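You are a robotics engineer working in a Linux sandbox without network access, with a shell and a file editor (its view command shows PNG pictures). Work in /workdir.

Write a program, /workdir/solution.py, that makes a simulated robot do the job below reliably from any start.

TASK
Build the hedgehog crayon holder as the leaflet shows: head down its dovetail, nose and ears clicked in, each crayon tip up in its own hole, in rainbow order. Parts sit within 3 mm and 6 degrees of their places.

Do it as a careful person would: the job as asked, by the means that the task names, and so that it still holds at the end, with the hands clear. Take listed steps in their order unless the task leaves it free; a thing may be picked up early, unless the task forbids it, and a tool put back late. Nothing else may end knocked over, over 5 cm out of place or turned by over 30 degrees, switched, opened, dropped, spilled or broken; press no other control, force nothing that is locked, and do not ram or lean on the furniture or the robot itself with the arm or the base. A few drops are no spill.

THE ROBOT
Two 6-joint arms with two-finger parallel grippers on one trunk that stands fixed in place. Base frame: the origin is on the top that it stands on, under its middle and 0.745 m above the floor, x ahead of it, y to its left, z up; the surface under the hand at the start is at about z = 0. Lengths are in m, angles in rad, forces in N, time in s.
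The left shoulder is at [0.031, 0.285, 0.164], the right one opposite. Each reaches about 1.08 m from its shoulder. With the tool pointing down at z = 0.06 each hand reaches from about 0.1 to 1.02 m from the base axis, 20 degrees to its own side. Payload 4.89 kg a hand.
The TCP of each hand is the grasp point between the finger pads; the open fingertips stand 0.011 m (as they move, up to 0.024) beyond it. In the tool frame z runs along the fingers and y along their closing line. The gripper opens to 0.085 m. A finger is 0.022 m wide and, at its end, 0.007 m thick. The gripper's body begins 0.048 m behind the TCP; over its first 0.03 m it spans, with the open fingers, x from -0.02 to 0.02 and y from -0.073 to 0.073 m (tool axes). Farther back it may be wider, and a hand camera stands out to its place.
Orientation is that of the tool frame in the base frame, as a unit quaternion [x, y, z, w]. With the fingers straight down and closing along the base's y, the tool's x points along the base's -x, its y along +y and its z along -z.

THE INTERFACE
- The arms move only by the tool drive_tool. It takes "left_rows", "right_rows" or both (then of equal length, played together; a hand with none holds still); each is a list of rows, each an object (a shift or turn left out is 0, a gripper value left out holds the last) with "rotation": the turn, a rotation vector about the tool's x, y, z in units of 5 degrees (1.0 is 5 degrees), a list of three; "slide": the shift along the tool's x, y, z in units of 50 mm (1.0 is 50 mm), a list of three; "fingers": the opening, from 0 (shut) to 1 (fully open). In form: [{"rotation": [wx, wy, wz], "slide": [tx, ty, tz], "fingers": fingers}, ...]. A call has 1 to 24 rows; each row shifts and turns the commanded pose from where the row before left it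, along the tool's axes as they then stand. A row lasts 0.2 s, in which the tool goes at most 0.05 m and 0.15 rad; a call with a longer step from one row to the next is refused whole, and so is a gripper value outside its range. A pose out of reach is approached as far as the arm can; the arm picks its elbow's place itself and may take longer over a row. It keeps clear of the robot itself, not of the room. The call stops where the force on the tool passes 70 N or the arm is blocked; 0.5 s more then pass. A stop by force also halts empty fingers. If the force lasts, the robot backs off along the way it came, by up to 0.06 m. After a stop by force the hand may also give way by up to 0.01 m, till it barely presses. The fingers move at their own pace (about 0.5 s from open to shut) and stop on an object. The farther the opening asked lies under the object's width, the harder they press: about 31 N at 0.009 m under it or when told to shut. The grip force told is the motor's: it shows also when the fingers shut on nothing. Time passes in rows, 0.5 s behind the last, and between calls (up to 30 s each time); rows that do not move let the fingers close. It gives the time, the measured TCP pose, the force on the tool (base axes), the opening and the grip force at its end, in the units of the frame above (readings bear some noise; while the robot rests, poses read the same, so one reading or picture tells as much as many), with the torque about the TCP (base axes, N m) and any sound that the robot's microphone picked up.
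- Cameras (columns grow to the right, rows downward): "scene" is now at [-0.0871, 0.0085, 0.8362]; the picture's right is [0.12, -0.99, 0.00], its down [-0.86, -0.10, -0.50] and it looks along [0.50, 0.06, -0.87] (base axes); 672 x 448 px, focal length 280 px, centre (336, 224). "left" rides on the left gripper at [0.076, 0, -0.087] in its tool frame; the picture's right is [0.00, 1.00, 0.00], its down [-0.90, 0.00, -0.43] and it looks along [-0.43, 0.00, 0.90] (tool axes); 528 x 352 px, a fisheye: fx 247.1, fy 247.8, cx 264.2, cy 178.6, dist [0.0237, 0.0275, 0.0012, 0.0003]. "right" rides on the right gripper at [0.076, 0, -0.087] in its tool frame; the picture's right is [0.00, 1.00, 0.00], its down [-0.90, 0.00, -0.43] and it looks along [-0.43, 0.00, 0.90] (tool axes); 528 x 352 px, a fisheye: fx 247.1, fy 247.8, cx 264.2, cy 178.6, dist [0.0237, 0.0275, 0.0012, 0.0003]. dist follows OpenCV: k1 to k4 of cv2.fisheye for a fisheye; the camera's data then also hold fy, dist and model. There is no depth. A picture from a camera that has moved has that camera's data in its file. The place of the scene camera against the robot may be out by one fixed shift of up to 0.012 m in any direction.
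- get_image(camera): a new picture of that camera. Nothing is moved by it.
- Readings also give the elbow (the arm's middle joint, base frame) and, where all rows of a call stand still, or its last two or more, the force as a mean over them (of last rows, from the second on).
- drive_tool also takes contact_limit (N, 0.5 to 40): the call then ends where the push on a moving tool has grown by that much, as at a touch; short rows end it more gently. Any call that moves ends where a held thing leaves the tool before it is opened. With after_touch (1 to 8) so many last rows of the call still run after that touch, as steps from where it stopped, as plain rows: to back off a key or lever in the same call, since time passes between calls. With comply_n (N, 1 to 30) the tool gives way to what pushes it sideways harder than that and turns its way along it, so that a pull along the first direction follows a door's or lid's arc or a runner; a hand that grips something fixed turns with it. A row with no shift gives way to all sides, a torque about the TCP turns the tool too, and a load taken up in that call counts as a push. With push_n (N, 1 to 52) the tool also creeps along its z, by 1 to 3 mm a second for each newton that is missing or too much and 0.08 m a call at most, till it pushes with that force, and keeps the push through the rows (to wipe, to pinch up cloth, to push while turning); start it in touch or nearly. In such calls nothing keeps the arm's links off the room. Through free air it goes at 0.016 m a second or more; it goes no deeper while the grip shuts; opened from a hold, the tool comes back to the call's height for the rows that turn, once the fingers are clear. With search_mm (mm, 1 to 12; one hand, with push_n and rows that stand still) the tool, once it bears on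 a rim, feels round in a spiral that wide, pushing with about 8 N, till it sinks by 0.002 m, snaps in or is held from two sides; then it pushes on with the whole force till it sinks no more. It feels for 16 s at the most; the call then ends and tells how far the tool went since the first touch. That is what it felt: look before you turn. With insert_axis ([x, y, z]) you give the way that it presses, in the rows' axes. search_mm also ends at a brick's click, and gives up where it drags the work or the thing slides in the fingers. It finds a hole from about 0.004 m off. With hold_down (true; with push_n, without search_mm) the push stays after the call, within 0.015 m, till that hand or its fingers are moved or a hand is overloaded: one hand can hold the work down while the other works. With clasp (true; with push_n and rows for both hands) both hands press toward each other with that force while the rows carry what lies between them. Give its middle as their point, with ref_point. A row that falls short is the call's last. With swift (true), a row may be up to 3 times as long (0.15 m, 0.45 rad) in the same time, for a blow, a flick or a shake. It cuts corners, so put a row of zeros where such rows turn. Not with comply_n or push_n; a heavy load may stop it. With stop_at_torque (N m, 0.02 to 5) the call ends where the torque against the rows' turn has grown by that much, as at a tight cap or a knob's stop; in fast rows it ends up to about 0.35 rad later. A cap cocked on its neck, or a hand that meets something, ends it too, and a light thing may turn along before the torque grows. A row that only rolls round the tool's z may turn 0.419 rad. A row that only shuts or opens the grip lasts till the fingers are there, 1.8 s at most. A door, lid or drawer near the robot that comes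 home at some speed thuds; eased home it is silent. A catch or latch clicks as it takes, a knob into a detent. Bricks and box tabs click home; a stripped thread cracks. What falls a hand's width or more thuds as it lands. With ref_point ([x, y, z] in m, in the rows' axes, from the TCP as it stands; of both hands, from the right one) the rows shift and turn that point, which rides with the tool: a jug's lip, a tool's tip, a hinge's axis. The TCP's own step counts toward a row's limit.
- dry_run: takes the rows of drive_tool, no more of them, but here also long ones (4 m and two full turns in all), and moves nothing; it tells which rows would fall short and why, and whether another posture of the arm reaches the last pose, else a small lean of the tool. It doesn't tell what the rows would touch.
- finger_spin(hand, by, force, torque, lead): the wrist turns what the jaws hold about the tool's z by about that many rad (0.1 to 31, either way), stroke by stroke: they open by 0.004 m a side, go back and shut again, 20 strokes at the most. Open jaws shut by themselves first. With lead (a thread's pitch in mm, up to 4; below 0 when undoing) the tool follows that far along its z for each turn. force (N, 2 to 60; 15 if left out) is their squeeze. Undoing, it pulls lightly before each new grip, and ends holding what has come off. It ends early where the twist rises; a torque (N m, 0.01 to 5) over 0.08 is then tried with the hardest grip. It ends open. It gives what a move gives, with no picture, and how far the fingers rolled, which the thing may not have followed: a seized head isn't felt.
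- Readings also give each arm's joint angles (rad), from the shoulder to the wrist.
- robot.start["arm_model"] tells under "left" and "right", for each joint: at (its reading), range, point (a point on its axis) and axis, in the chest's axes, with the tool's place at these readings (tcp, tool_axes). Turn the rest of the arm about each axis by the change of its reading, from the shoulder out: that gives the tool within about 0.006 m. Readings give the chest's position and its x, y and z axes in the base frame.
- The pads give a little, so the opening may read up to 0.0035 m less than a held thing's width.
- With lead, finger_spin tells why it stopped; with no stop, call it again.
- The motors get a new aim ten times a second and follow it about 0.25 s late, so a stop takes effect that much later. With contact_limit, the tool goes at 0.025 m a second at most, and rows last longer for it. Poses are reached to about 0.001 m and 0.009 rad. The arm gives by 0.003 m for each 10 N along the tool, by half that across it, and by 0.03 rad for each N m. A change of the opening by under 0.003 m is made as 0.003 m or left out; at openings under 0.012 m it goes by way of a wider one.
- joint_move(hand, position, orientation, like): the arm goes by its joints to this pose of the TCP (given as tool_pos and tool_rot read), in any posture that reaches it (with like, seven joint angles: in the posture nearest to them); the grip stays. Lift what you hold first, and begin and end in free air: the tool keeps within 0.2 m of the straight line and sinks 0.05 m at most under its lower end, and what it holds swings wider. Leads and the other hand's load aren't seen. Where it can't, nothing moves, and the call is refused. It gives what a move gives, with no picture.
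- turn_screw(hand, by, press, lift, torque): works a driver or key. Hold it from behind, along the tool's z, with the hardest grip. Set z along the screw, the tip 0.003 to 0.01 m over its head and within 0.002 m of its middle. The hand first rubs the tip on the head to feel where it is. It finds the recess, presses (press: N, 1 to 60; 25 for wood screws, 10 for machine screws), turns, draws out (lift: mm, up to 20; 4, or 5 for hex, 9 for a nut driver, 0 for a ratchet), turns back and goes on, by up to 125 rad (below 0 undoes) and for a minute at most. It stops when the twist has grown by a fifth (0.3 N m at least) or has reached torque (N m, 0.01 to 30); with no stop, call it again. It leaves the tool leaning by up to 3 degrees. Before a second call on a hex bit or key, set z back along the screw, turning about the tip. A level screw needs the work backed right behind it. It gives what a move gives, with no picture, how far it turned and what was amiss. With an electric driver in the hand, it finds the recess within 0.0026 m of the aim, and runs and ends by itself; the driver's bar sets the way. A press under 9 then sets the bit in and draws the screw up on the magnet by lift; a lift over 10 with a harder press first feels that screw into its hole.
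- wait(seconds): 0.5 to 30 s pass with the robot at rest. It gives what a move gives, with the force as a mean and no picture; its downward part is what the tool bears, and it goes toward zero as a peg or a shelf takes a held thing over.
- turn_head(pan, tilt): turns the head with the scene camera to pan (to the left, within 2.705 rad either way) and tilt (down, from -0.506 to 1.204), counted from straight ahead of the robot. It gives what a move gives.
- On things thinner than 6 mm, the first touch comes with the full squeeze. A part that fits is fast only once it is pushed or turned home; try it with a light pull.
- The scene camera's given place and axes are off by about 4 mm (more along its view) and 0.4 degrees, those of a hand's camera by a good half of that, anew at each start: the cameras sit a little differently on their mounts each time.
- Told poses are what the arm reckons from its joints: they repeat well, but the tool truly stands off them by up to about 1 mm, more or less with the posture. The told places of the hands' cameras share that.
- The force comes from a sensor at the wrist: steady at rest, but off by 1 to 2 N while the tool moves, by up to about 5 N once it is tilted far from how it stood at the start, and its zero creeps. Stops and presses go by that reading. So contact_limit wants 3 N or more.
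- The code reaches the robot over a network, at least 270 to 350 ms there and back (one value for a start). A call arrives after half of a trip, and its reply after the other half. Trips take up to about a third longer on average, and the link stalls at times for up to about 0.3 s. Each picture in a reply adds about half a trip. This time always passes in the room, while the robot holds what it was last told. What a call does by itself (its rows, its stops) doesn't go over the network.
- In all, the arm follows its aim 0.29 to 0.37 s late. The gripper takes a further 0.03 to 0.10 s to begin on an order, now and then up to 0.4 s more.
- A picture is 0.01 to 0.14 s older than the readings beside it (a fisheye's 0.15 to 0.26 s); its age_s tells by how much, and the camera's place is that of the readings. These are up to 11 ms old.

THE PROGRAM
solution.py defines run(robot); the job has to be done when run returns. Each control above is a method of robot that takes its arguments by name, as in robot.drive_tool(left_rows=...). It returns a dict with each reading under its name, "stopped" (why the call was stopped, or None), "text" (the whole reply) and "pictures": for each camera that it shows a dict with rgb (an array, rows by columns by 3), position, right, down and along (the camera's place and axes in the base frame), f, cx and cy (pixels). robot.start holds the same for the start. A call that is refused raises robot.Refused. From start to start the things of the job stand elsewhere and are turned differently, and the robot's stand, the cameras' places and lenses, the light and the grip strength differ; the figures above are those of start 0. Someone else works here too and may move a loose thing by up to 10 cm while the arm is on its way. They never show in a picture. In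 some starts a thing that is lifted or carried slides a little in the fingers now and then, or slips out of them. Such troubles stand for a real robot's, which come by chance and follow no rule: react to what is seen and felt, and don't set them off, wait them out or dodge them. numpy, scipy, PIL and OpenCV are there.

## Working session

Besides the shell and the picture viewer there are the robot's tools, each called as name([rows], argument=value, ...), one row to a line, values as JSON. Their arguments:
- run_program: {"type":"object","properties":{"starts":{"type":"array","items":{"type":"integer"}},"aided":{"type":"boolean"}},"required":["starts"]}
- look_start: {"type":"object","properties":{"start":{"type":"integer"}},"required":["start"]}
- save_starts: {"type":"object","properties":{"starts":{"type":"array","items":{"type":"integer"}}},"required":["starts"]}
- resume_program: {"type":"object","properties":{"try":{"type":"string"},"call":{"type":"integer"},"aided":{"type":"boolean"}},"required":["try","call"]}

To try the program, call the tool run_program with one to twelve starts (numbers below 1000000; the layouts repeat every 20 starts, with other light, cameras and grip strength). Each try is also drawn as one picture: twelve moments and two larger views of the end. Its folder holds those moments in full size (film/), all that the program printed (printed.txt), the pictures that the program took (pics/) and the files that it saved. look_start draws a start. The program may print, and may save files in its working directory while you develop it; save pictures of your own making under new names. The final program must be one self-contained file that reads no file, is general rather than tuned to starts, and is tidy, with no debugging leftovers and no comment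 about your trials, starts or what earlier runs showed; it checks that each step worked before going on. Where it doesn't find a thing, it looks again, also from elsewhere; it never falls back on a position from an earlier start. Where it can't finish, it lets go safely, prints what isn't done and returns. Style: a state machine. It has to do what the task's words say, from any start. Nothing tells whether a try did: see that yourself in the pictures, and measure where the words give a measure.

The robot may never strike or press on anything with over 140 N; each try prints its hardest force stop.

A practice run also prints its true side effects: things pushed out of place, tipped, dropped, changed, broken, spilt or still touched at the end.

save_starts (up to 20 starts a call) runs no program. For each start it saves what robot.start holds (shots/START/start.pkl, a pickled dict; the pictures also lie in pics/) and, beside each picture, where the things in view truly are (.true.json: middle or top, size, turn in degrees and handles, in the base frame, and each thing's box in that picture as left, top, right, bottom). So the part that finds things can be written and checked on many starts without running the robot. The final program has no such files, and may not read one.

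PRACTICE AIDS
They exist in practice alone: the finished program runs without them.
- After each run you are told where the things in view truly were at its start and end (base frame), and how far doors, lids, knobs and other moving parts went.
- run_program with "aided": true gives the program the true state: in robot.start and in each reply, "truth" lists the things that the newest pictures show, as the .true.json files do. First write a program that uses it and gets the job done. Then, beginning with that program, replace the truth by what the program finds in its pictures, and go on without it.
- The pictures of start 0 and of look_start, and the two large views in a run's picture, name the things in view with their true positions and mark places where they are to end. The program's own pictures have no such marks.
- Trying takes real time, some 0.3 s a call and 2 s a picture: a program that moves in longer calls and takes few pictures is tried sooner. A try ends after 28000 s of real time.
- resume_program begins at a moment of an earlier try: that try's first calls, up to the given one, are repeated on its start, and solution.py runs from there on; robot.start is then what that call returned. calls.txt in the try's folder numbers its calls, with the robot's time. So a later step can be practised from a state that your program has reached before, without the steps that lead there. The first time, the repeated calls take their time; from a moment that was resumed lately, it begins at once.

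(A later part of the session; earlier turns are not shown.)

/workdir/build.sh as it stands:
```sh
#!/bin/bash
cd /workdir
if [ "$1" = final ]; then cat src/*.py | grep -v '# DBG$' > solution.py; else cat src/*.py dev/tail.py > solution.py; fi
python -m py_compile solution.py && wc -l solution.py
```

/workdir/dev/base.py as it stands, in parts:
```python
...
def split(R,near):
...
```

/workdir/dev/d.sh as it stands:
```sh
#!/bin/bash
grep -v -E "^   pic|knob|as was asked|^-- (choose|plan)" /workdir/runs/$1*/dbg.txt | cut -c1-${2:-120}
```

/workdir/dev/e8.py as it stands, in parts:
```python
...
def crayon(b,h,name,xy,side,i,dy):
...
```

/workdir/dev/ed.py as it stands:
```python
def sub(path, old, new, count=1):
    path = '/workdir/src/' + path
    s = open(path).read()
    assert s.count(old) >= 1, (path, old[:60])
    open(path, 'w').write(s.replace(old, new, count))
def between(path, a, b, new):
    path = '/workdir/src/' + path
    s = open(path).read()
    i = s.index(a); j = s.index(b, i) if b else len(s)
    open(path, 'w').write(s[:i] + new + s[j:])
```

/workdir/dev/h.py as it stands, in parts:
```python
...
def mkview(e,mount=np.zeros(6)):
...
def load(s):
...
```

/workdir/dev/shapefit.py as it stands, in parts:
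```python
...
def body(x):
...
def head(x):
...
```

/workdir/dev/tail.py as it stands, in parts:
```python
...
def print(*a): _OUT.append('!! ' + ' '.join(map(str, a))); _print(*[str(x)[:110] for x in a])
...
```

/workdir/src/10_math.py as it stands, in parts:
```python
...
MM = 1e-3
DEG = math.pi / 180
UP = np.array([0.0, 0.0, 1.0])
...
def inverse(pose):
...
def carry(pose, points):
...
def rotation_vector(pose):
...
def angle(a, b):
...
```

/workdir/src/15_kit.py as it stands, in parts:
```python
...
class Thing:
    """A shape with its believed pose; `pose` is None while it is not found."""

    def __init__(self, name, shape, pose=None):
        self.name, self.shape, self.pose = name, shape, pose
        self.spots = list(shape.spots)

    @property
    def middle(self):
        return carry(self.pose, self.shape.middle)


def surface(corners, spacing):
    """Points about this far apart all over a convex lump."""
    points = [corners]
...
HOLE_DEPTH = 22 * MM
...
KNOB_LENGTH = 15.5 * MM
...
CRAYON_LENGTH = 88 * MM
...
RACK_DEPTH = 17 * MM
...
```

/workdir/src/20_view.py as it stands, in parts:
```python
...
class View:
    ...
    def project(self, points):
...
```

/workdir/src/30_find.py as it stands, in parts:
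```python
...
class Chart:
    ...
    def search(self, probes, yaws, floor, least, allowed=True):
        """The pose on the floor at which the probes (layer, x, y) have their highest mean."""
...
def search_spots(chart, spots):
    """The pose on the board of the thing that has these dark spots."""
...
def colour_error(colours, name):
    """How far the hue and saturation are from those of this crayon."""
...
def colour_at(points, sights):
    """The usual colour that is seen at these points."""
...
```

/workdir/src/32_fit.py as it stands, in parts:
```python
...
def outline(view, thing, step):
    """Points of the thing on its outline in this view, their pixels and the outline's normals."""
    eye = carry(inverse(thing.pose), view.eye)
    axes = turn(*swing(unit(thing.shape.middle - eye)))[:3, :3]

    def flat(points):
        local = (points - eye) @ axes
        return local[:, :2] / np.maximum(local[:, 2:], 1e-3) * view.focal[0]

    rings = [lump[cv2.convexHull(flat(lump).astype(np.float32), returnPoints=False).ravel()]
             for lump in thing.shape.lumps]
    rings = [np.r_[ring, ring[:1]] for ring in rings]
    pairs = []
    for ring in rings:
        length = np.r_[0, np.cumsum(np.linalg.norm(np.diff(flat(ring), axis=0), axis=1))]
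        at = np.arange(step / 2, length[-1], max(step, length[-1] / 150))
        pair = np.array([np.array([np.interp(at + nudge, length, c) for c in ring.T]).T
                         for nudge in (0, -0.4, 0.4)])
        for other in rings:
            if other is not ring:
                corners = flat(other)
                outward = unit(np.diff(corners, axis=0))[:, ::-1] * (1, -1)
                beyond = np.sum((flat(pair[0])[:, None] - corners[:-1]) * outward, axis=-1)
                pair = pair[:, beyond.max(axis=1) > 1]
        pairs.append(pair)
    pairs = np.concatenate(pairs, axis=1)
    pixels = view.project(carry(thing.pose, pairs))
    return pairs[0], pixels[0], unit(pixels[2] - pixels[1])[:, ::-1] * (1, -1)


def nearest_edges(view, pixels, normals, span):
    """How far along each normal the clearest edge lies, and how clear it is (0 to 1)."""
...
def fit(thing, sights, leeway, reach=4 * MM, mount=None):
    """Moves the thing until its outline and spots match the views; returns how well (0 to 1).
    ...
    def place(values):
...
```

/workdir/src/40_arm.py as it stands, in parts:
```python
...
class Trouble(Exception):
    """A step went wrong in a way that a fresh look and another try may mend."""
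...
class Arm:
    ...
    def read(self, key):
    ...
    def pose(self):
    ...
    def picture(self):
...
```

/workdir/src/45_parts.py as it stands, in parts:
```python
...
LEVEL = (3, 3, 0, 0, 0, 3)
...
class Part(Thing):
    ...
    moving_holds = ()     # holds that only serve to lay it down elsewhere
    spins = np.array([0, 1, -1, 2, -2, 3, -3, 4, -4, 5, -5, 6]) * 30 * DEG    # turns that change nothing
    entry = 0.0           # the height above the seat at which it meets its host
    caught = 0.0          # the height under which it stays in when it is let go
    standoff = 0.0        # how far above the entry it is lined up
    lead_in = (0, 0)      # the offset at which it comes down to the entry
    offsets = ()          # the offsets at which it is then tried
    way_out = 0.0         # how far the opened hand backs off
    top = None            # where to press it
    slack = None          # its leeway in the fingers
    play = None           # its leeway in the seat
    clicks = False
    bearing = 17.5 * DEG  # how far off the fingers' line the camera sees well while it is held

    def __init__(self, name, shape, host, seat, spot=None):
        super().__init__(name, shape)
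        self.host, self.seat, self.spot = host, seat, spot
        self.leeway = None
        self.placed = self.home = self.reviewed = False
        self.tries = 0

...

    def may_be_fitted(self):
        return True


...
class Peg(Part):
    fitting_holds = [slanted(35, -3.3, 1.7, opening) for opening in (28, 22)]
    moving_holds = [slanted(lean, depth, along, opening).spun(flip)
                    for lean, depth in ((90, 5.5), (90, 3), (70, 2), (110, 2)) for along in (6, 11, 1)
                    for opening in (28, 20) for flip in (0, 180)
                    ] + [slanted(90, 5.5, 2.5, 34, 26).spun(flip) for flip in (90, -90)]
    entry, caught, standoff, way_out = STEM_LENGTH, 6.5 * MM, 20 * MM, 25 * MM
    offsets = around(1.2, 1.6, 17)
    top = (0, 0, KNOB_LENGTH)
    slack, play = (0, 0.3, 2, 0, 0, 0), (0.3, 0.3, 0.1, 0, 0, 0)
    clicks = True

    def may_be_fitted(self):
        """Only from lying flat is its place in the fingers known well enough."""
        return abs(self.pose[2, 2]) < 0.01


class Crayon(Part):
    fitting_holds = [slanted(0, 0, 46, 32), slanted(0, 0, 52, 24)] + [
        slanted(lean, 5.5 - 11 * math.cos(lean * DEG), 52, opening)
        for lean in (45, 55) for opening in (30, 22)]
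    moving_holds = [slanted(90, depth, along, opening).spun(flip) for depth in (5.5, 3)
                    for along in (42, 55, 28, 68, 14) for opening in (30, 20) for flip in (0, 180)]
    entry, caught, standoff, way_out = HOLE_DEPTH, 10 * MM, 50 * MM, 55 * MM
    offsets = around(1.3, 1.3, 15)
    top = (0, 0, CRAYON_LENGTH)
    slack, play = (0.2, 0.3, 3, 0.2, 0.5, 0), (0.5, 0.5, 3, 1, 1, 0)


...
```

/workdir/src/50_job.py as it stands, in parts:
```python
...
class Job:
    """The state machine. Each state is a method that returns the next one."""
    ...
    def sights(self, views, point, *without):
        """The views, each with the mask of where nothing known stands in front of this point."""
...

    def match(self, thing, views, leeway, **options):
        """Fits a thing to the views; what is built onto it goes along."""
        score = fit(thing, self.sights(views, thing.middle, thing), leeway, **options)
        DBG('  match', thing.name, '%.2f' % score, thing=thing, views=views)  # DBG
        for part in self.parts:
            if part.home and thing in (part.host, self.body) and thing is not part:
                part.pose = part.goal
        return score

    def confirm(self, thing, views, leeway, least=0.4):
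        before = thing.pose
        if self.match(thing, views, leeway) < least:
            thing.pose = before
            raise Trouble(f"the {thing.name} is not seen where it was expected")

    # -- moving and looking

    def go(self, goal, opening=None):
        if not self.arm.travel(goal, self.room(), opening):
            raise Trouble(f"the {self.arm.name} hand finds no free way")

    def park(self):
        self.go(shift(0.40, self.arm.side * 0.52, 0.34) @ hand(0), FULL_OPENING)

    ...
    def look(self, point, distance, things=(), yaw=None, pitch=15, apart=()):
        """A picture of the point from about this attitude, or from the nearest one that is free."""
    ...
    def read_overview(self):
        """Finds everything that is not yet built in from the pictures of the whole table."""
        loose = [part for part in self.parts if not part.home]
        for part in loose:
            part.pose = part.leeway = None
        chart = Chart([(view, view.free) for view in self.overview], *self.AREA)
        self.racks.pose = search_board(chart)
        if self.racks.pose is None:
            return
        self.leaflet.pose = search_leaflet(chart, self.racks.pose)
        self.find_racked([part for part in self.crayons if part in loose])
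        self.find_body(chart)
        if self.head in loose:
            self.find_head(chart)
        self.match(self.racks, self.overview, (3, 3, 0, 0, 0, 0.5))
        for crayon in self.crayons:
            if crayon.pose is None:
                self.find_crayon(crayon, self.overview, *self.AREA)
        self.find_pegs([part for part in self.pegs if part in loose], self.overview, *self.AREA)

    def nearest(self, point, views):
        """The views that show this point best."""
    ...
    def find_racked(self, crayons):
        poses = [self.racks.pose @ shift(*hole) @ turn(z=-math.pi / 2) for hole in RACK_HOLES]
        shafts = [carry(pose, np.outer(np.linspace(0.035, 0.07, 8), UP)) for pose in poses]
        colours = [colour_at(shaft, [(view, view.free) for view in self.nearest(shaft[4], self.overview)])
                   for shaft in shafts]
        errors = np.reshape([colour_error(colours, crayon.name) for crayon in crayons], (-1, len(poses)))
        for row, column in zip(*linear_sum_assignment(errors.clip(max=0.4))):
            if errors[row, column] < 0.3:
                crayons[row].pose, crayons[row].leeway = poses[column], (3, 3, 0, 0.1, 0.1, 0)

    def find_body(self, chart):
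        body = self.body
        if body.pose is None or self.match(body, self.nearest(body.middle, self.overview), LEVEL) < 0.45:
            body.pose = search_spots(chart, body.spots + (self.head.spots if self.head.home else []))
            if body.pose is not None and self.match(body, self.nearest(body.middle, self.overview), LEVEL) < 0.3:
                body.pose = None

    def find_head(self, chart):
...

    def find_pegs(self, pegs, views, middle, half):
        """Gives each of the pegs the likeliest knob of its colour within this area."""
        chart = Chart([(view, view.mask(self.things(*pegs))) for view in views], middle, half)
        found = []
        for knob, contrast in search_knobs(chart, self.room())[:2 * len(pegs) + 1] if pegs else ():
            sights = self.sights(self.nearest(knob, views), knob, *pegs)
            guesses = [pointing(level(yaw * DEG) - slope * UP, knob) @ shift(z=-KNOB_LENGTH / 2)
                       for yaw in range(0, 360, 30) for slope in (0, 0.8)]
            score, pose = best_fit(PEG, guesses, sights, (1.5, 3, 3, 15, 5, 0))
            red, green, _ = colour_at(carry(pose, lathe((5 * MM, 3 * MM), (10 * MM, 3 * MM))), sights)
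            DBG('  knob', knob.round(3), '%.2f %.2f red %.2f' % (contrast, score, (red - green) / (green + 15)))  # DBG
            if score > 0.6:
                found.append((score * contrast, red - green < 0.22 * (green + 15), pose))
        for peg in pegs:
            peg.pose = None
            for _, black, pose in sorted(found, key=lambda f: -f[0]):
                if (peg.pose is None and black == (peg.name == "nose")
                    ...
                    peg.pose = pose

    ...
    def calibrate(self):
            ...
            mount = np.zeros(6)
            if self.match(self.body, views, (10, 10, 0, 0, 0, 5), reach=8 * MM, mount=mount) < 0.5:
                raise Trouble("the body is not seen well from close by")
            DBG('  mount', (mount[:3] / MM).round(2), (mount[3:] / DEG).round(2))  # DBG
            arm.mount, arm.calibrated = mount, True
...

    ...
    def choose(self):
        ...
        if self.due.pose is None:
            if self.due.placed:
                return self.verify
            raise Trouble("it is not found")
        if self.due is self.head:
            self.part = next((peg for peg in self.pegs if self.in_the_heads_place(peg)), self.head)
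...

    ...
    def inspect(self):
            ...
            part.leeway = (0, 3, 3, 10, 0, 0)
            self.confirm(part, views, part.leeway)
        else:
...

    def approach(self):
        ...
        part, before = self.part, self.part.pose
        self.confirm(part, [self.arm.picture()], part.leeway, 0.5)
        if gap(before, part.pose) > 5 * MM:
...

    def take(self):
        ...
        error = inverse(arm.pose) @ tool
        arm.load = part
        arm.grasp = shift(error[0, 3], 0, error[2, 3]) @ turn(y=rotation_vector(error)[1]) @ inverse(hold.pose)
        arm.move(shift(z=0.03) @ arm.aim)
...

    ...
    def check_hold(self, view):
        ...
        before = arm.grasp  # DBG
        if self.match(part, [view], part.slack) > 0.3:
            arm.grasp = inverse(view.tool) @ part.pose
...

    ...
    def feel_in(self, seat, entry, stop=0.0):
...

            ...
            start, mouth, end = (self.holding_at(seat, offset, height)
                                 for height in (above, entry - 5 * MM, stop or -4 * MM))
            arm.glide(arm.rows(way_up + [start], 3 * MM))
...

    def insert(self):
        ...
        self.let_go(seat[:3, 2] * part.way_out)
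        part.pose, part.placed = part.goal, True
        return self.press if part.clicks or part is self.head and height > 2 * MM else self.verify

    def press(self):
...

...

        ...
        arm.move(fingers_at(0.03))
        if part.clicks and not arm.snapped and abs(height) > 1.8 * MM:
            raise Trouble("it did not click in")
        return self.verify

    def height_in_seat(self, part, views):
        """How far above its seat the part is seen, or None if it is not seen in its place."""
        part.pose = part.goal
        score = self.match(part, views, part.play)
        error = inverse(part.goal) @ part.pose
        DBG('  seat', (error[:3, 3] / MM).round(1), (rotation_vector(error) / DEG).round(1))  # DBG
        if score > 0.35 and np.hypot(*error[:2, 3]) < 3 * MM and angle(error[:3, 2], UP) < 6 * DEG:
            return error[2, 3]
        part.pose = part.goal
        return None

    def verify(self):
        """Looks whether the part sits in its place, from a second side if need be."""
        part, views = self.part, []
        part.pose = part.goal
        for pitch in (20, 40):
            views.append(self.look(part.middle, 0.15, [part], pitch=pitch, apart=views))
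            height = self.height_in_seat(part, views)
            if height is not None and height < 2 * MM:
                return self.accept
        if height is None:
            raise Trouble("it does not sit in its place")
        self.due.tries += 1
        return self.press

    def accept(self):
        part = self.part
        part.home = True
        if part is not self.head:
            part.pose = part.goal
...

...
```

View /workdir/v/a.png

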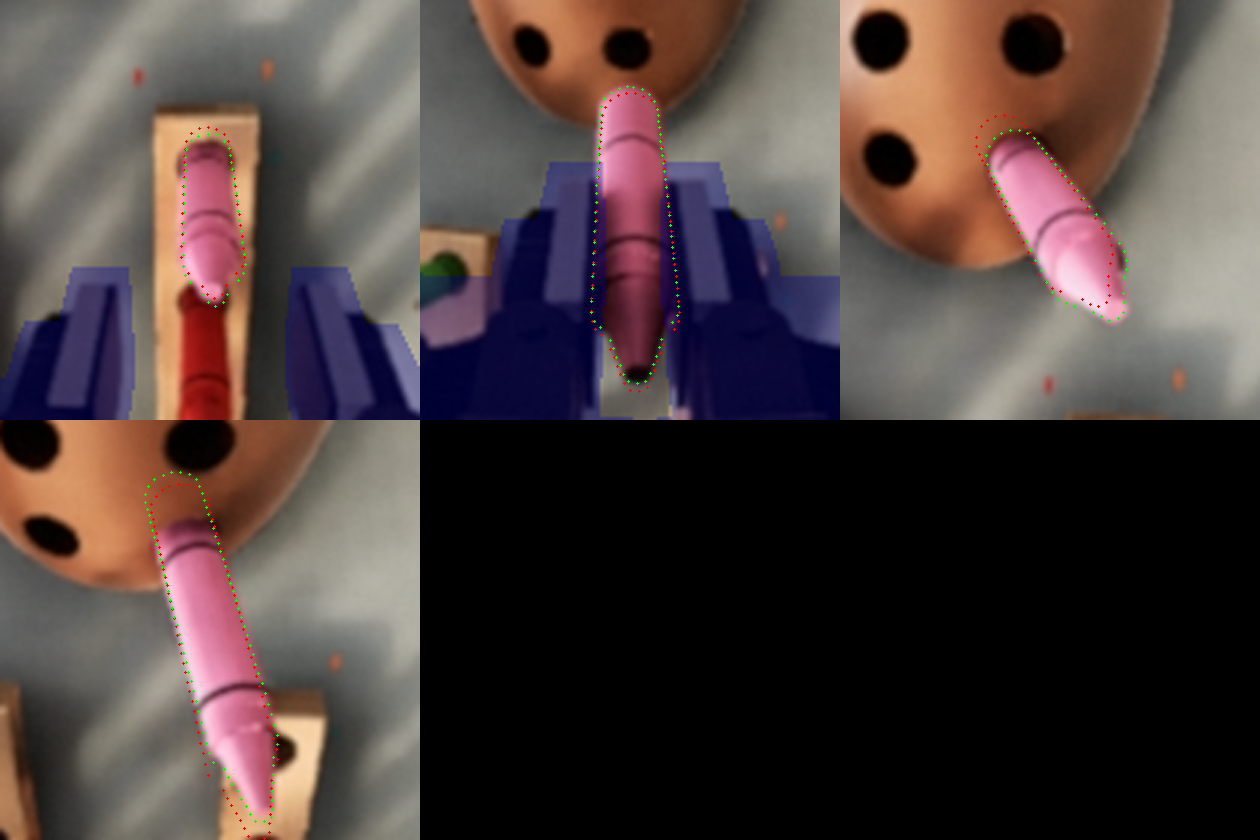

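```bash
cd /workdir; python - <<'EOF'
exec(open('dev/ed.py').read())
J='50_job.py'; P='45_parts.py'
sub('15_kit.py', '''    """A shape with its believed pose; `pose` is None while it is not found."""''', '''    """A shape with its believed pose (None while it is not found); its z under `sunk` is in a hole."""''')
sub('15_kit.py', "        self.spots = list(shape.spots)\n", "        self.spots = list(shape.spots)\n        self.sunk = -1.0\n")
sub('32_fit.py', "    pairs = np.concatenate(pairs, axis=1)\n", "    pairs = np.concatenate(pairs, axis=1)\n    pairs = pairs[:, pairs[0, :, 2] > thing.sunk + 1 * MM]\n")
sub(J, "            part.pose = part.leeway = None\n", "            part.pose, part.leeway, part.sunk = None, None, -1.0\n")
sub(J, "                crayons[row].pose, crayons[row].leeway = poses[column], (3, 3, 0, 0.1, 0.1, 0)\n",
 "                crayon = crayons[row]\n                crayon.pose, crayon.leeway, crayon.sunk = poses[column], (3, 3, 0, 0.1, 0.1, 0), RACK_DEPTH\n")
sub(J, "        arm.load = part\n", "        arm.load, part.sunk = part, -1.0\n")
sub(J, "stop or -4 * MM))", "stop or -7 * MM))")
sub(P, "(0.2, 0.3, 3, 0.2, 0.5, 0), (0.5, 0.5, 3, 1, 1, 0)", "(0.7, 0.3, 1.5, 0.2, 0.5, 0), (1, 1, 1, 2, 2, 0)")
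between(J, '    def height_in_seat', '    def accept', '''    def height_in_seat(self, part, views):
        """How far above its seat the part is seen, or None if it is not seen in its place."""
        part.pose, part.sunk = part.goal, part.seated_to
        score = self.match(part, views, part.play)
        error = inverse(part.goal) @ part.pose
        DBG('  seat', (error[:3, 3] / MM).round(1), (rotation_vector(error) / DEG).round(1))  # DBG
        if part in self.crayons:
            shaft = carry(part.pose, np.outer(np.linspace(0.03, 0.08, 12), UP))
            DBG('  colour %.2f' % colour_error(colour_at(shaft, self.sights(views, part.middle, part)), part.name))  # DBG
            score *= colour_error(colour_at(shaft, self.sights(views, part.middle, part)), part.name) < 0.35
        if score > 0.5 and np.hypot(*error[:2, 3]) < 3 * MM and angle(error[:3, 2], UP) < 6 * DEG:
            return error[2, 3]
        part.pose = part.goal
        return None

    def verify(self):
        """Looks whether the part sits in its place, also from the sides if need be."""
        part, views = self.part, [self.arm.picture()]
        for _ in range(3):
            height = self.height_in_seat(part, views[-2:])
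            if height is not None and (height < 2 * MM or part.pressed):
                return self.accept
            if len(views) < 3:
                views.append(self.look(part.middle, 0.15, [part], pitch=-15, apart=views))
        if height is None:
            raise Trouble("it does not sit in its place")
        return self.press

''')
sub(J, '''        if part.clicks and not arm.snapped and abs(height) > 1.8 * MM:
            raise Trouble("it did not click in")
''', '''        part.pressed = arm.snapped or abs(height) < 2 * MM
        if not part.pressed:
            raise Trouble("it does not go home under a push")
''')
sub(J, "        part.pose, part.placed = part.goal, True\n", "        part.pose, part.placed, part.pressed = part.goal, True, False\n")
sub(J, "        part.pose = part.goal\n\n        def fingers_at", "        part.pose = part.goal\n\n        def fingers_at")
sub(P, "self.placed = self.home = self.reviewed = False", "self.placed = self.pressed = self.home = self.reviewed = False")
sub(P, "    top = None  ", "    seated_to = -1.0      # its z under which it is hidden once it is seated\n    top = None  ")
sub(P, "    top = (0, 0, KNOB_LENGTH)\n", "    seated_to, top = -1.5 * MM, (0, 0, KNOB_LENGTH)\n")
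sub(P, "    top = (0, 0, CRAYON_LENGTH)\n", "    seated_to, top = HOLE_DEPTH, (0, 0, CRAYON_LENGTH)\n")
sub(J, '''            if self.due.placed:
                return self.verify
''', '''            if self.due.placed:
                self.due.pose = self.due.goal
                return self.verify
''')
EOF
cat > dev/o2.py <<'EOF'
exec(open('/workdir/dev/h.py').read())
L = pickle.load(open(glob.glob('runs/021*')[0] + '/log.pkl', 'rb'))
class Fake: start = pickle.load(open('/workdir/shots/0/start.pkl','rb'))
def job(e):
    j = Job(Fake); D = dict(e['things'])
    for t in (j.racks, j.leaflet, j.body, *j.parts): t.pose = D.get(t.name)
    return j
DBG = lambda *a, thing=None, views=None: print(*a, '' if thing is None else (thing.middle / MM).round(1))
for i in (47, 56):
    j = job(L[i]); p = j.crayons[0]; p.sunk = RACK_DEPTH; j.match(p, [mkview(L[i], L[i]['mount'])], (3, 3, 0, .1, .1, 0))
for I in ([59], [60], [59, 60], [61], [62]):
    j = job(L[I[0]]); j.height_in_seat(j.crayons[0], [mkview(L[i], L[i]['mount']) for i in I])
for i in (57, 58):
    j = job(L[i]); p = j.crayons[0]; v = mkview(L[i], L[i]['mount']); p.pose = b = v.tool @ L[57]['grasp']; j.match(p, [v], p.slack); print((inverse(b) @ p.pose)[:3, 3] / MM, rotation_vector(inverse(b) @ p.pose) / DEG, [t['centre'] for t in L[i]['truth'] if 'pink' in t['name']])
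EOF
python dev/o2.py; ./build.sh
```

```text
  match pink 0.46 [ 410.2 -157.2   53. ]
  match pink 0.46 [ 410.  -156.6   53. ]
  match pink 0.90 [383.8 -83.2  69.4]
  seat [-2.1 -1.5  1.7] [-2.7  2.7 -0. ] 
  colour 0.12 
  match pink 0.80 [384.1 -82.6  70. ]
  seat [-1.1 -0.5  2. ] [-1.8  0.4  0. ] 
  colour 0.06 
  match pink 0.82 [384.2 -83.7  68.8]
  seat [-0.9 -0.6  1.4] [-2.3  2.  -0. ] 
  colour 0.09 
  match pink 0.88 [384.1 -82.6  69.3]
  seat [-2.  -1.5  1.4] [-3.1  1.9 -0. ] 
  colour 0.11 
  match pink 0.75 [384.7 -82.4  70.5]
  seat [-1.6 -0.4  2.5] [-2.2  0.6 -0. ] 
  colour 0.05 
  match pink 0.93 [ 400.  -111.1  133.1]
[-1.61 -0.36 -0.39] [-0.22  0.33  0.  ] [[0.4, -0.111, 0.133]]
  match pink 0.92 [ 400.5 -111.7  134. ]
[-1.83 -0.61 -0.03] [-0.27  0.39 -0.  ] [[0.401, -0.111, 0.134]]
1562 solution.py
```

```bash
cd /workdir; cat > dev/o3.py <<'EOF'
exec(open('/workdir/dev/o2.py').read().split('for i in (47')[0])
ims=[]
for i, lee in ((47, (3, 3, 0, .1, .1, 0)), (47, (3, 3, 3, 2, 2, 0)), (56, (3, 3, 0, .1, .1, 0))):
    j = job(L[i]); p = j.crayons[0]; p.sunk = RACK_DEPTH; v = mkview(L[i], L[i]['mount']); j.match(p, [v], lee); print(p.pose[:3,2])
    N, S = 80, 6; c = v.project(p.middle).round().astype(int) - N // 2
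    im = cv2.resize(L[i]['pic']['rgb'][c[1]:c[1] + N, c[0]+10:c[0] + N-10], None, fx=S, fy=S, interpolation=cv2.INTER_CUBIC); c[0]+=10
    _, px, n = outline(v, p, 2); o, cl = nearest_edges(v, px, n, 2)
    for q, e in zip(px, px + n * o[:, None]):
        cv2.circle(im, tuple(((q - c + .5) * S - .5).round().astype(int).tolist()), 1, (0,255,0), -1); cv2.circle(im, tuple(((e - c + .5) * S - .5).round().astype(int).tolist()), 1, (0,0,255), -1)
    print(cl.round(1)); ims.append(im)
cv2.imwrite('v/a.png', np.hstack(ims)[..., ::-1])
EOF
python dev/o3.py
```

```text
  match pink 0.46 [ 410.2 -157.2   53. ]
[0. 0. 1.]
[1.  1.  1.  1.  1.  1.  1.  1.  1.  1.  0.7 1.  1.  1.  1.  1.  0.9 0.6 1.  0.5 0.5 0.5 0.6 0.5 0.6 0.5 0.6 0.9 0.7 0.4 0.5 0.5 0.5 0.5 0.6 1.  1.  1.  1.  1.  1.  1.
 1. ]
  match pink 0.49 [ 410.7 -158.6   57.2]
[0.03 0.08 1.  ]
[1.  1.  1.  1.  1.  1.  1.  1.  1.  1.  1.  1.  1.  1.  1.  1.  1.  1.  1.  1.  0.7 0.5 0.5 0.6 0.5 0.3 0.6 0.5 0.7 0.9 0.5 0.5 0.5 0.5 1.  1.  1.  1. ]
  match pink 0.46 [ 410.  -156.6   53. ]
[0. 0. 1.]
[1.  1.  1.  1.  1.  1.  1.  1.  1.  1.  0.7 1.  1.  1.  1.  0.8 0.3 0.3 0.5 0.5 0.5 0.5 0.5 0.3 0.4 0.3 0.6 1.  0.5 0.5 0.5 0.5 0.5 0.5 0.9 1.  1.  1.  1.  1.  1.  1. ]
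```

View /workdir/v/a.png

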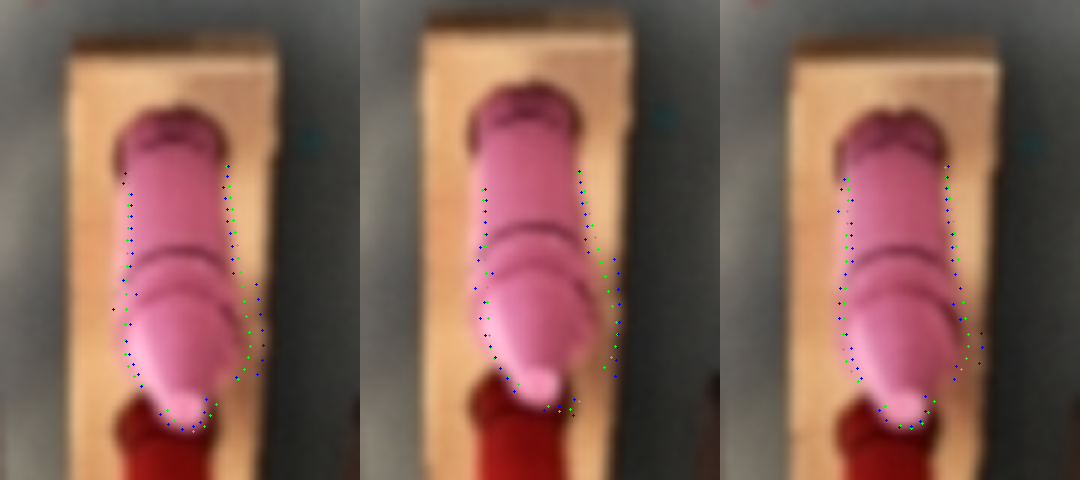

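```bash
cd /workdir; python - <<'EOF'
exec(open('dev/ed.py').read())
J='50_job.py'; P='45_parts.py'
between(J, '    def match(self', '    # -- moving and looking', '''    def match(self, thing, views, leeway, **options):
        """Fits a thing to the views and tells whether it is there; what is built onto it goes along."""
        before, sights = thing.pose, self.sights(views, thing.middle, thing)
        score = fit(thing, sights, leeway, **options)
        DBG('  match', thing.name, '%.2f' % score, 'col %.2f' % thing.colour_error(sights) if thing in self.crayons else '', thing=thing, views=views)  # DBG
        if not thing.is_seen(score, sights):
            thing.pose = before
            return False
        for part in self.parts:
            if part.home and thing in (part.host, self.body):
                part.pose = part.goal
        return True

    def confirm(self, thing, views, leeway, **options):
        if not self.match(thing, views, leeway, **options):
            raise Trouble(f"the {thing.name} is not seen where it was expected")

''')
sub('15_kit.py', '''        return carry(self.pose, self.shape.middle)
''', '''        return carry(self.pose, self.shape.middle)

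    def is_seen(self, score, sights):
        return score > 0.4
''')
sub(P, '''(1, 1, 1, 2, 2, 0)
''', '''(1, 1, 1, 2, 2, 0)

    def colour_error(self, sights):
        return colour_error(colour_at(carry(self.pose, np.outer(np.linspace(0.03, 0.08, 12), UP)), sights), self.name)

    def is_seen(self, score, sights):
        return score > 0.25 and self.colour_error(sights) < 0.33
''')
sub(P, '''    def may_be_fitted(self):
        """Only''', '''    def is_seen(self, score, sights):
        return score > 0.5

    def may_be_fitted(self):
        """Only''')
between(J, '    def find_body', '    def find_pegs', '''    def find_by_spots(self, thing, chart, spots):
        thing.pose = search_spots(chart, spots)
        if thing.pose is not None and not self.match(thing, self.nearest(thing.middle, self.overview), LEVEL):
            thing.pose = None

''')
sub(J, '''        self.find_body(chart)
        if self.head in loose:
            self.find_head(chart)
''', '''        body, head = self.body, self.head
        if body.pose is None or not self.match(body, self.nearest(body.middle, self.overview), LEVEL):
            self.find_by_spots(body, chart, body.spots + (head.spots if head.home else []))
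        if not head.home:
            self.find_by_spots(head, chart, head.spots)
''')
sub(J, '''            if self.match(self.body, views, (10, 10, 0, 0, 0, 5), reach=8 * MM, mount=mount) < 0.5:
                raise Trouble("the body is not seen well from close by")
''', '''            self.confirm(self.body, views, (10, 10, 0, 0, 0, 5), reach=8 * MM, mount=mount)
''')
sub(J, "part.leeway, 0.5)", "part.leeway)")
sub(J, "if self.match(part, [view], part.slack) > 0.3:", "if self.match(part, [view], part.slack):")
between(J, "        score = self.match(part, views, part.play)", "    def verify", '''        seen = self.match(part, views, part.play)
        error = inverse(part.goal) @ part.pose
        DBG('  seat', (error[:3, 3] / MM).round(1), (rotation_vector(error) / DEG).round(1))  # DBG
        sideways = np.hypot(*carry(error, (0, 0, max(part.seated_to, 0)))[:2])
        if seen and sideways < 3 * MM and angle(error[:3, 2], UP) < 6 * DEG:
            return error[2, 3]
        part.pose = part.goal
        return None

''')
EOF
./build.sh
```

```text
1566 solution.py
```

run_program(starts=[0,11], aided=true)

```text
start 0: the program ran to its end; ended at 870 s after 404 calls; force stops 0; side effects: none; picture: runs/022_start0/film.png
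truly, at the start (base frame, m): hedgehog head middle [0.389, 0.122, 0.029], turned 57.0 degrees; red jumbo crayon middle [0.41, -0.202, 0.053], turned -90.0 degrees; orange jumbo crayon middle [0.31, -0.248, 0.053], turned -90.0 degrees; yellow jumbo crayon middle [0.41, -0.294, 0.053], turned -90.0 degrees; green jumbo crayon middle [0.31, -0.156, 0.053], turned -90.0 degrees; teal jumbo crayon middle [0.31, -0.294, 0.053], turned -90.0 degrees; blue jumbo crayon middle [0.41, -0.248, 0.053], turned -90.0 degrees; purple jumbo crayon middle [0.31, -0.202, 0.053], turned -90.0 degrees; pink jumbo crayon middle [0.41, -0.156, 0.053], turned -90.0 degrees; hedgehog nose middle [0.305, 0.341, 0.016], turned 93.0 degrees; hedgehog ear middle [0.313, 0.114, 0.016], turned 139.0 degrees; hedgehog ear middle [0.48, 0.18, 0.016], turned -58.0 degrees; hedgehog leaflet middle [0.638, 0.0, 0.133], turned -89.0 degrees; hedgehog body middle [0.365, -0.029, 0.038], turned -90.0 degrees
truly, at the end (base frame, m): hedgehog head middle [0.365, 0.069, 0.029], turned -91.0 degrees; red jumbo crayon middle [0.338, 0.014, 0.083], turned -92.0 degrees; orange jumbo crayon middle [0.339, -0.02, 0.085], turned -90.0 degrees; yellow jumbo crayon middle [0.339, -0.053, 0.08], turned -89.0 degrees; green jumbo crayon middle [0.342, -0.085, 0.068], turned -87.0 degrees; teal jumbo crayon middle [0.39, 0.014, 0.083], turned 61.0 degrees; blue jumbo crayon middle [0.39, -0.02, 0.085], turned -90.0 degrees; purple jumbo crayon middle [0.388, -0.054, 0.08], turned -92.0 degrees; pink jumbo crayon middle [0.385, -0.085, 0.068], turned -95.0 degrees; hedgehog nose middle [0.366, 0.097, 0.028], turned 88.0 degrees; hedgehog ear middle [0.351, 0.052, 0.052], turned 89.0 degrees; hedgehog ear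 middle [0.378, 0.051, 0.052], turned 59.0 degrees
The hedgehog is built.

start 11: the program ran to its end; ended at 1032 s after 475 calls; force stops 0; side effects: none; picture: runs/022_start11/film.png
truly, at the start (base frame, m): hedgehog head middle [0.346, 0.26, 0.029], turned 155.0 degrees; red jumbo crayon middle [0.36, -0.152, 0.053], turned -90.0 degrees; orange jumbo crayon middle [0.26, -0.198, 0.053], turned -90.0 degrees; yellow jumbo crayon middle [0.36, -0.244, 0.053], turned -90.0 degrees; green jumbo crayon middle [0.26, -0.106, 0.053], turned -90.0 degrees; teal jumbo crayon middle [0.26, -0.244, 0.053], turned -90.0 degrees; blue jumbo crayon middle [0.36, -0.198, 0.053], turned -90.0 degrees; purple jumbo crayon middle [0.26, -0.152, 0.053], turned -90.0 degrees; pink jumbo crayon middle [0.36, -0.106, 0.053], turned -90.0 degrees; hedgehog nose middle [0.255, 0.119, 0.016], turned 155.0 degrees; hedgehog ear middle [0.33, 0.13, 0.016], turned -11.0 degrees; hedgehog ear middle [0.369, 0.186, 0.016], turned -23.0 degrees; hedgehog leaflet middle [0.585, 0.072, 0.133], turned -88.0 degrees
truly, at the end (base frame, m): hedgehog head middle [0.315, 0.121, 0.029], turned -89.0 degrees; red jumbo crayon middle [0.36, -0.152, 0.053], turned -90.0 degrees; orange jumbo crayon middle [0.26, -0.198, 0.053], turned -90.0 degrees; yellow jumbo crayon middle [0.36, -0.244, 0.053], turned -90.0 degrees; green jumbo crayon middle [0.26, -0.106, 0.053], turned -90.0 degrees; teal jumbo crayon middle [0.26, -0.244, 0.053], turned -90.0 degrees; blue jumbo crayon middle [0.36, -0.198, 0.053], turned -90.0 degrees; purple jumbo crayon middle [0.26, -0.152, 0.053], turned -90.0 degrees; pink jumbo crayon middle [0.36, -0.106, 0.053], turned -90.0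 degrees; hedgehog nose middle [0.314, 0.148, 0.028], turned 61.0 degrees; hedgehog ear middle [0.328, 0.103, 0.053], turned -61.0 degrees; hedgehog ear middle [0.326, 0.23, 0.016], turned -21.0 degrees
right ear: it does not go in
right ear: it is not seen where it was expected
right ear: it does not go in
Not done: right ear, left ear, pink, purple, blue, teal, green, yellow, orange, red
```

```bash
cd /workdir; cat > dev/s.py <<'EOF'
# compact per-part summary of a run
import sys, glob, re
for d in sorted(glob.glob('/workdir/runs/%s*' % sys.argv[1])):
    print('==', d.split('/')[-1]); line = ''; t = 0
    for l in open(d + '/dbg.txt'):
        l = l.rstrip(); w = l.split()
        if l.startswith('--'):
            s = w[1]; t = w[-1]
            if s == 'accept': print(' ', ' '.join(w[2:]), '|' + line); line = ''
            elif s in ('set_aside', 'survey', 'put_back', 'review', 'calibrate'): line += ' ' + s.upper()
            elif s in ('verify', 'line_up', 'inspect'): line += ' ' + s[0]
        elif l.startswith('  probe'):
            v = re.findall(r'\[([^\]]*)\]', l); line += ' p(%s)' % ','.join('%.1f' % float(x) for x in v[1].split())
        elif l.startswith('  in hand'):
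            v = re.findall(r'\[([^\]]*)\]', l); a = [float(x) for x in v[0].split()]; r = [float(x) for x in v[1].split()]
            if max(map(abs, a)) > 1.5 or max(map(abs, r)) > 1: line += ' hand%s%s' % (a, r)
        elif l.startswith('  press'): line += ' P' + w[1] + ('s' if w[3] == 'True' else '')
        elif l.startswith('  match') and float(re.search(r' (\d\.\d\d) ', l).group(1)) < 0.55 : line += ' {%s}' % re.search(r'match (.*? \d\.\d\d)', l).group(1)
        elif l.startswith('!!'): line += ' <%s@%s>' % (l[3:90], t)
        elif l.startswith('   >>') and not re.search('as was asked|heard: snap', l): line += ' [%s]' % l[6:90]
        elif l.startswith(('cpu', 'Trace', '  File')) or 'Error' in l: line += ' ' + l[:120]
    print(' ', line)
EOF
python dev/s.py 022
```

```text
== 022_start0
  head left 200 | SURVEY CALIBRATE i l p(-2.0,-0.8,-0.4) v
  nose left 265 | i l p(0.1,0.8,2.5) P20s v
  right ear left 396 | i SET_ASIDE i l p(-0.2,-0.2,9.2) p(-1.0,-0.0,10.2) p(0.7,0.0,8.9) p(0.1,-0.8,9.2) p(-0.6,1.5,11.1) p(-1.3,-1.0,9.9) p(-2.0,1.1,11.2) p(0.1,-0.5,3.8) P20s v
  left ear left 504 | i SET_ASIDE i l p(-0.8,-0.3,9.1) p(-1.7,-0.5,4.1) P20s v
  pink right 554 | l p(0.1,0.7,1.7) v
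  purple right 589 | l p(0.5,-0.0,1.6) v
  blue right 626 | l p(-0.1,0.5,1.9) v
  teal right 688 | l p(0.6,0.4,1.0) v
  green right 724 | l p(-0.4,0.3,0.3) v
  yellow right 760 | l p(0.3,0.7,1.8) v
  orange right 796 | l p(0.2,0.4,0.7) v
  red right 834 | l p(-0.1,-0.0,0.5) v
   REVIEW <The hedgehog is built.@834> cpu 51 calls 404
== 022_start11
  head right 320 | SURVEY {board 0.53} CALIBRATE {board 0.54} i SET_ASIDE i SET_ASIDE i l hand[-6.27, 0.71, -0.2][-0.0, 4.0, -0.4] p(-1.6,0.5,38.0) p(-1.0,1.0,-0.3) v
  nose left 402 | i l p(0.1,0.4,2.6) P20s v
   i SET_ASIDE i l p(-0.4,0.2,9.8) p(-1.5,0.2,11.2) p(0.5,0.4,9.6) p(0.0,-0.3,9.6) p(-0.7,1.1,10.7) p(-0.6,-0.2,9.9) p(-0.5,1.1,10.5) p(0.8,-0.8,9.2) p(1.2,1.3,10.8) p(-2.4,-0.7,11.2) p(1.7,0.4,10.1) p(-3.1,-0.9,11.2) p(-2.2,0.9,11.2) p(1.9,-1.3,10.4) p(2.1,1.5,10.8) p(-4.3,-0.4,11.0) p(4.1,0.5,11.0) l p(0.3,0.2,9.4) p(-0.6,0.5,10.2) p(0.8,0.3,9.4) p(0.3,-0.2,9.3) p(-0.0,1.4,10.3) p(-0.9,-0.4,10.4) p(-1.2,1.6,10.9) p(0.4,-0.7,9.6) p(1.4,1.4,10.9) p(-2.4,-0.0,11.3) p(2.4,0.0,10.6) p(-1.9,-0.5,11.3) p(-2.1,1.4,11.2) p(2.1,-1.0,10.6) p(2.0,1.4,10.8) p(-3.4,1.0,11.3) p(4.1,0.5,11.3) <right ear: it does not go in@571> PUT_BACK SURVEY i <right ear: it is not seen where it was expected@714> SURVEY i l p(0.4,0.6,8.5) p(-1.7,0.5,10.1) p(0.6,0.4,8.5) p(0.2,-0.5,8.6) p(-0.1,1.7,10.2) p(-0.9,-1.4,9.5) p(-1.1,0.8,10.2) p(0.7,-0.9,8.6) p(1.6,1.5,10.4) p(-2.4,0.2,10.3) p(2.0,0.3,10.2) p(-1.9,-1.0,10.6) p(-2.7,1.1,10.5) p(2.7,-0.9,10.6) p(1.6,1.9,10.4) p(-3.2,0.1,10.5) p(3.8,-0.5,10.5) l p(-0.2,-0.1,9.7) p(-1.7,0.3,10.8) p(1.3,0.4,9.2) p(0.1,-0.5,9.5) p(-0.7,1.6,10.8) p(-1.3,-0.5,10.3) p(-1.9,1.5,10.9) p(0.8,-0.8,8.4) p(1.0,1.6,11.0) p(-2.5,0.2,11.0) p(2.0,0.2,9.6) p(-2.2,-0.9,10.9) p(-2.0,1.6,11.0) p(2.6,-0.8,9.6) p(2.3,0.6,10.1) p(-3.4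,-0.5,10.8) p(3.8,-0.2,10.8) <right ear: it does not go in@931> <Not done: right ear, left ear, pink, purple, blue, teal, green, yellow, orange, red@931> cpu 56 calls 475
```

```bash
cd /workdir; dev/d.sh 022_start11 | awk '/accept nose/{p=1} p' | grep -E "line_up|match right|match head|in hand|width|probe \[ ?(0\.|1\.2|-1\.2) +(0\.|-1\.2) ?\]" | cut -c1-110 | head -48
```

```text
  match right ear 0.81  [369.8 186.3  16.8] yaw -25.2 err [0.8 0.3 0.8] T -24.0 90
  match right ear 0.83  [369.6 186.3  16.2] yaw -23.9 err [0.6 0.3 0.2] T -24.0 90
  match right ear 0.86  [370.3 186.   16.2] yaw -22.9 err [1.3 0.  0.2] T -24.0 90
  width 14.5 err [-0.28  0.36 -0.12]
  match right ear 0.82  [325.5 230.7  16.7] yaw 44.5 err [0.5 0.7 0.7] T -21.0 90
  match right ear 0.79  [325.6 230.7  16.2] yaw 44.9 err [0.6 0.7 0.2] T -21.0 90
  match right ear 0.79  [325.4 230.9  16.2] yaw 43.6 err [0.4 0.9 0.2] T -21.0 90
  width 14.5 err [-1.02  0.68  0.18]
-- line_up right ear left 462
  match head 0.66  [315.3 120.5  29. ] yaw 89.9 err [0.3 0.5 0. ] T -90.0 0
  match right ear 0.77  [328.6 103.8  81.9] yaw 96.9 err [-0.4 -0.2  0.9] T 60.0 1
  in hand [-0.   -0.04 -0.42] [ 0. -0.  0.]
  probe [0. 0.] True [-0.36  0.16  9.8 ] [ 0.5 -0.3  1.1] stop 0.003
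  probe [-1.2  0. ] True [-1.53  0.18 11.2 ] [ 0.8 -0.4  0.5] stop 0.003
  probe [1.2 0. ] True [0.52 0.44 9.6 ] [ 0.8 -0.7  0.4] stop 0.003
  probe [ 0.  -1.2] True [ 0.03 -0.28  9.57] [-0.2 -0.   1.7] stop 0.003
  probe [-1.2 -1.2] True [-0.55 -0.25  9.94] [0.  0.  0.8] stop 0.003
  probe [ 1.2 -1.2] True [ 0.84 -0.77  9.19] [ 0.3 -0.9  0.6] stop 0.003
-- line_up right ear left 562
  match head 0.77  [315.4 120.2  29. ] yaw 90.4 err [0.4 0.2 0. ] T -90.0 0
  match right ear 0.68  [328.6 103.4  82.7] yaw 103.9 err [-0.4 -0.6  0.7] T 60.0 1
  in hand [-0.    0.36  0.19] [ 0. -0. -0.]
  probe [0. 0.] True [0.33 0.24 9.45] [0.8 0.9 0.5] stop 0.003
  probe [-1.2  0. ] True [-0.62  0.51 10.15] [ 1.6 -0.1  0.3] stop 0.003
  probe [1.2 0. ] True [0.78 0.27 9.45] [-0.5  0.6  1.1] stop 0.003
  probe [ 0.  -1.2] True [ 0.27 -0.25  9.35] [0.9 0.8 2.3] stop 0.003
  probe [-1.2 -1.2] True [-0.93 -0.36 10.45] [-0.   0.7  1.4] stop 0.003
  probe [ 1.2 -1.2] True [ 0.43 -0.74  9.55] [-0.2  0.6  0.4] stop 0.003
  match right ear 0.84  [350.3 262.5  17.6] yaw 85.0 err [0.3 0.5 0.6] T 175.0 90
  match right ear 0.79  [350.2 262.4  16.2] yaw 84.8 err [ 0.2  0.4 -0.8] T 175.0 90
  match right ear 0.85  [350.1 262.4  16.2] yaw 86.2 err [ 0.1  0.4 -0.8] T 175.0 90
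  width 14.7 err [-0.34 -0.01  1.34]
-- line_up right ear left 820
  match head 0.78  [315.7 120.3  29. ] yaw 89.5 err [0.7 0.3 0. ] T -90.0 0
  match right ear 0.74  [328.9 102.5  81.7] yaw -75.5 err [-0.1 -0.5  0.7] T -60.0 4
  in hand [ 0.    0.16 -0.86] [ 0. -0.  0.]
  probe [0. 0.] True [0.4  0.64 8.48] [-0.2  0.3  0.1] stop 0.003
  probe [-1.2  0. ] True [-1.7   0.45 10.08] [-0.3  0.5  0.6] stop 0.003
  probe [1.2 0. ] True [0.64 0.43 8.48] [-0.1  0.  -0.1] stop 0.003
  probe [ 0.  -1.2] True [ 0.19 -0.49  8.57] [-1.2  0.2  0.5] stop 0.003
  probe [-1.2 -1.2] True [-0.91 -1.38  9.47] [0.8 0.7 0.9] stop 0.003
  probe [ 1.2 -1.2] True [ 0.67 -0.91  8.57] [-0.4  0.2  0.8] stop 0.003
-- line_up right ear left 922
  match head 0.78  [315.3 120.7  29. ] yaw 89.9 err [ 0.3 -0.3  0. ] T -90.0 0
  match right ear 0.76  [328.2 102.8  82.3] yaw 173.4 err [ 0.2 -0.2  0.3] T -60.0 0
  in hand [-0.   -0.06 -0.37] [ 0.  0. -0.]
  probe [0. 0.] True [-0.2  -0.11  9.73] [ 2.2 -0.6  0.3] stop 0.003
  probe [-1.2  0. ] True [-1.74  0.32 10.8 ] [ 0.2 -0.3  1.3] stop 0.003
```

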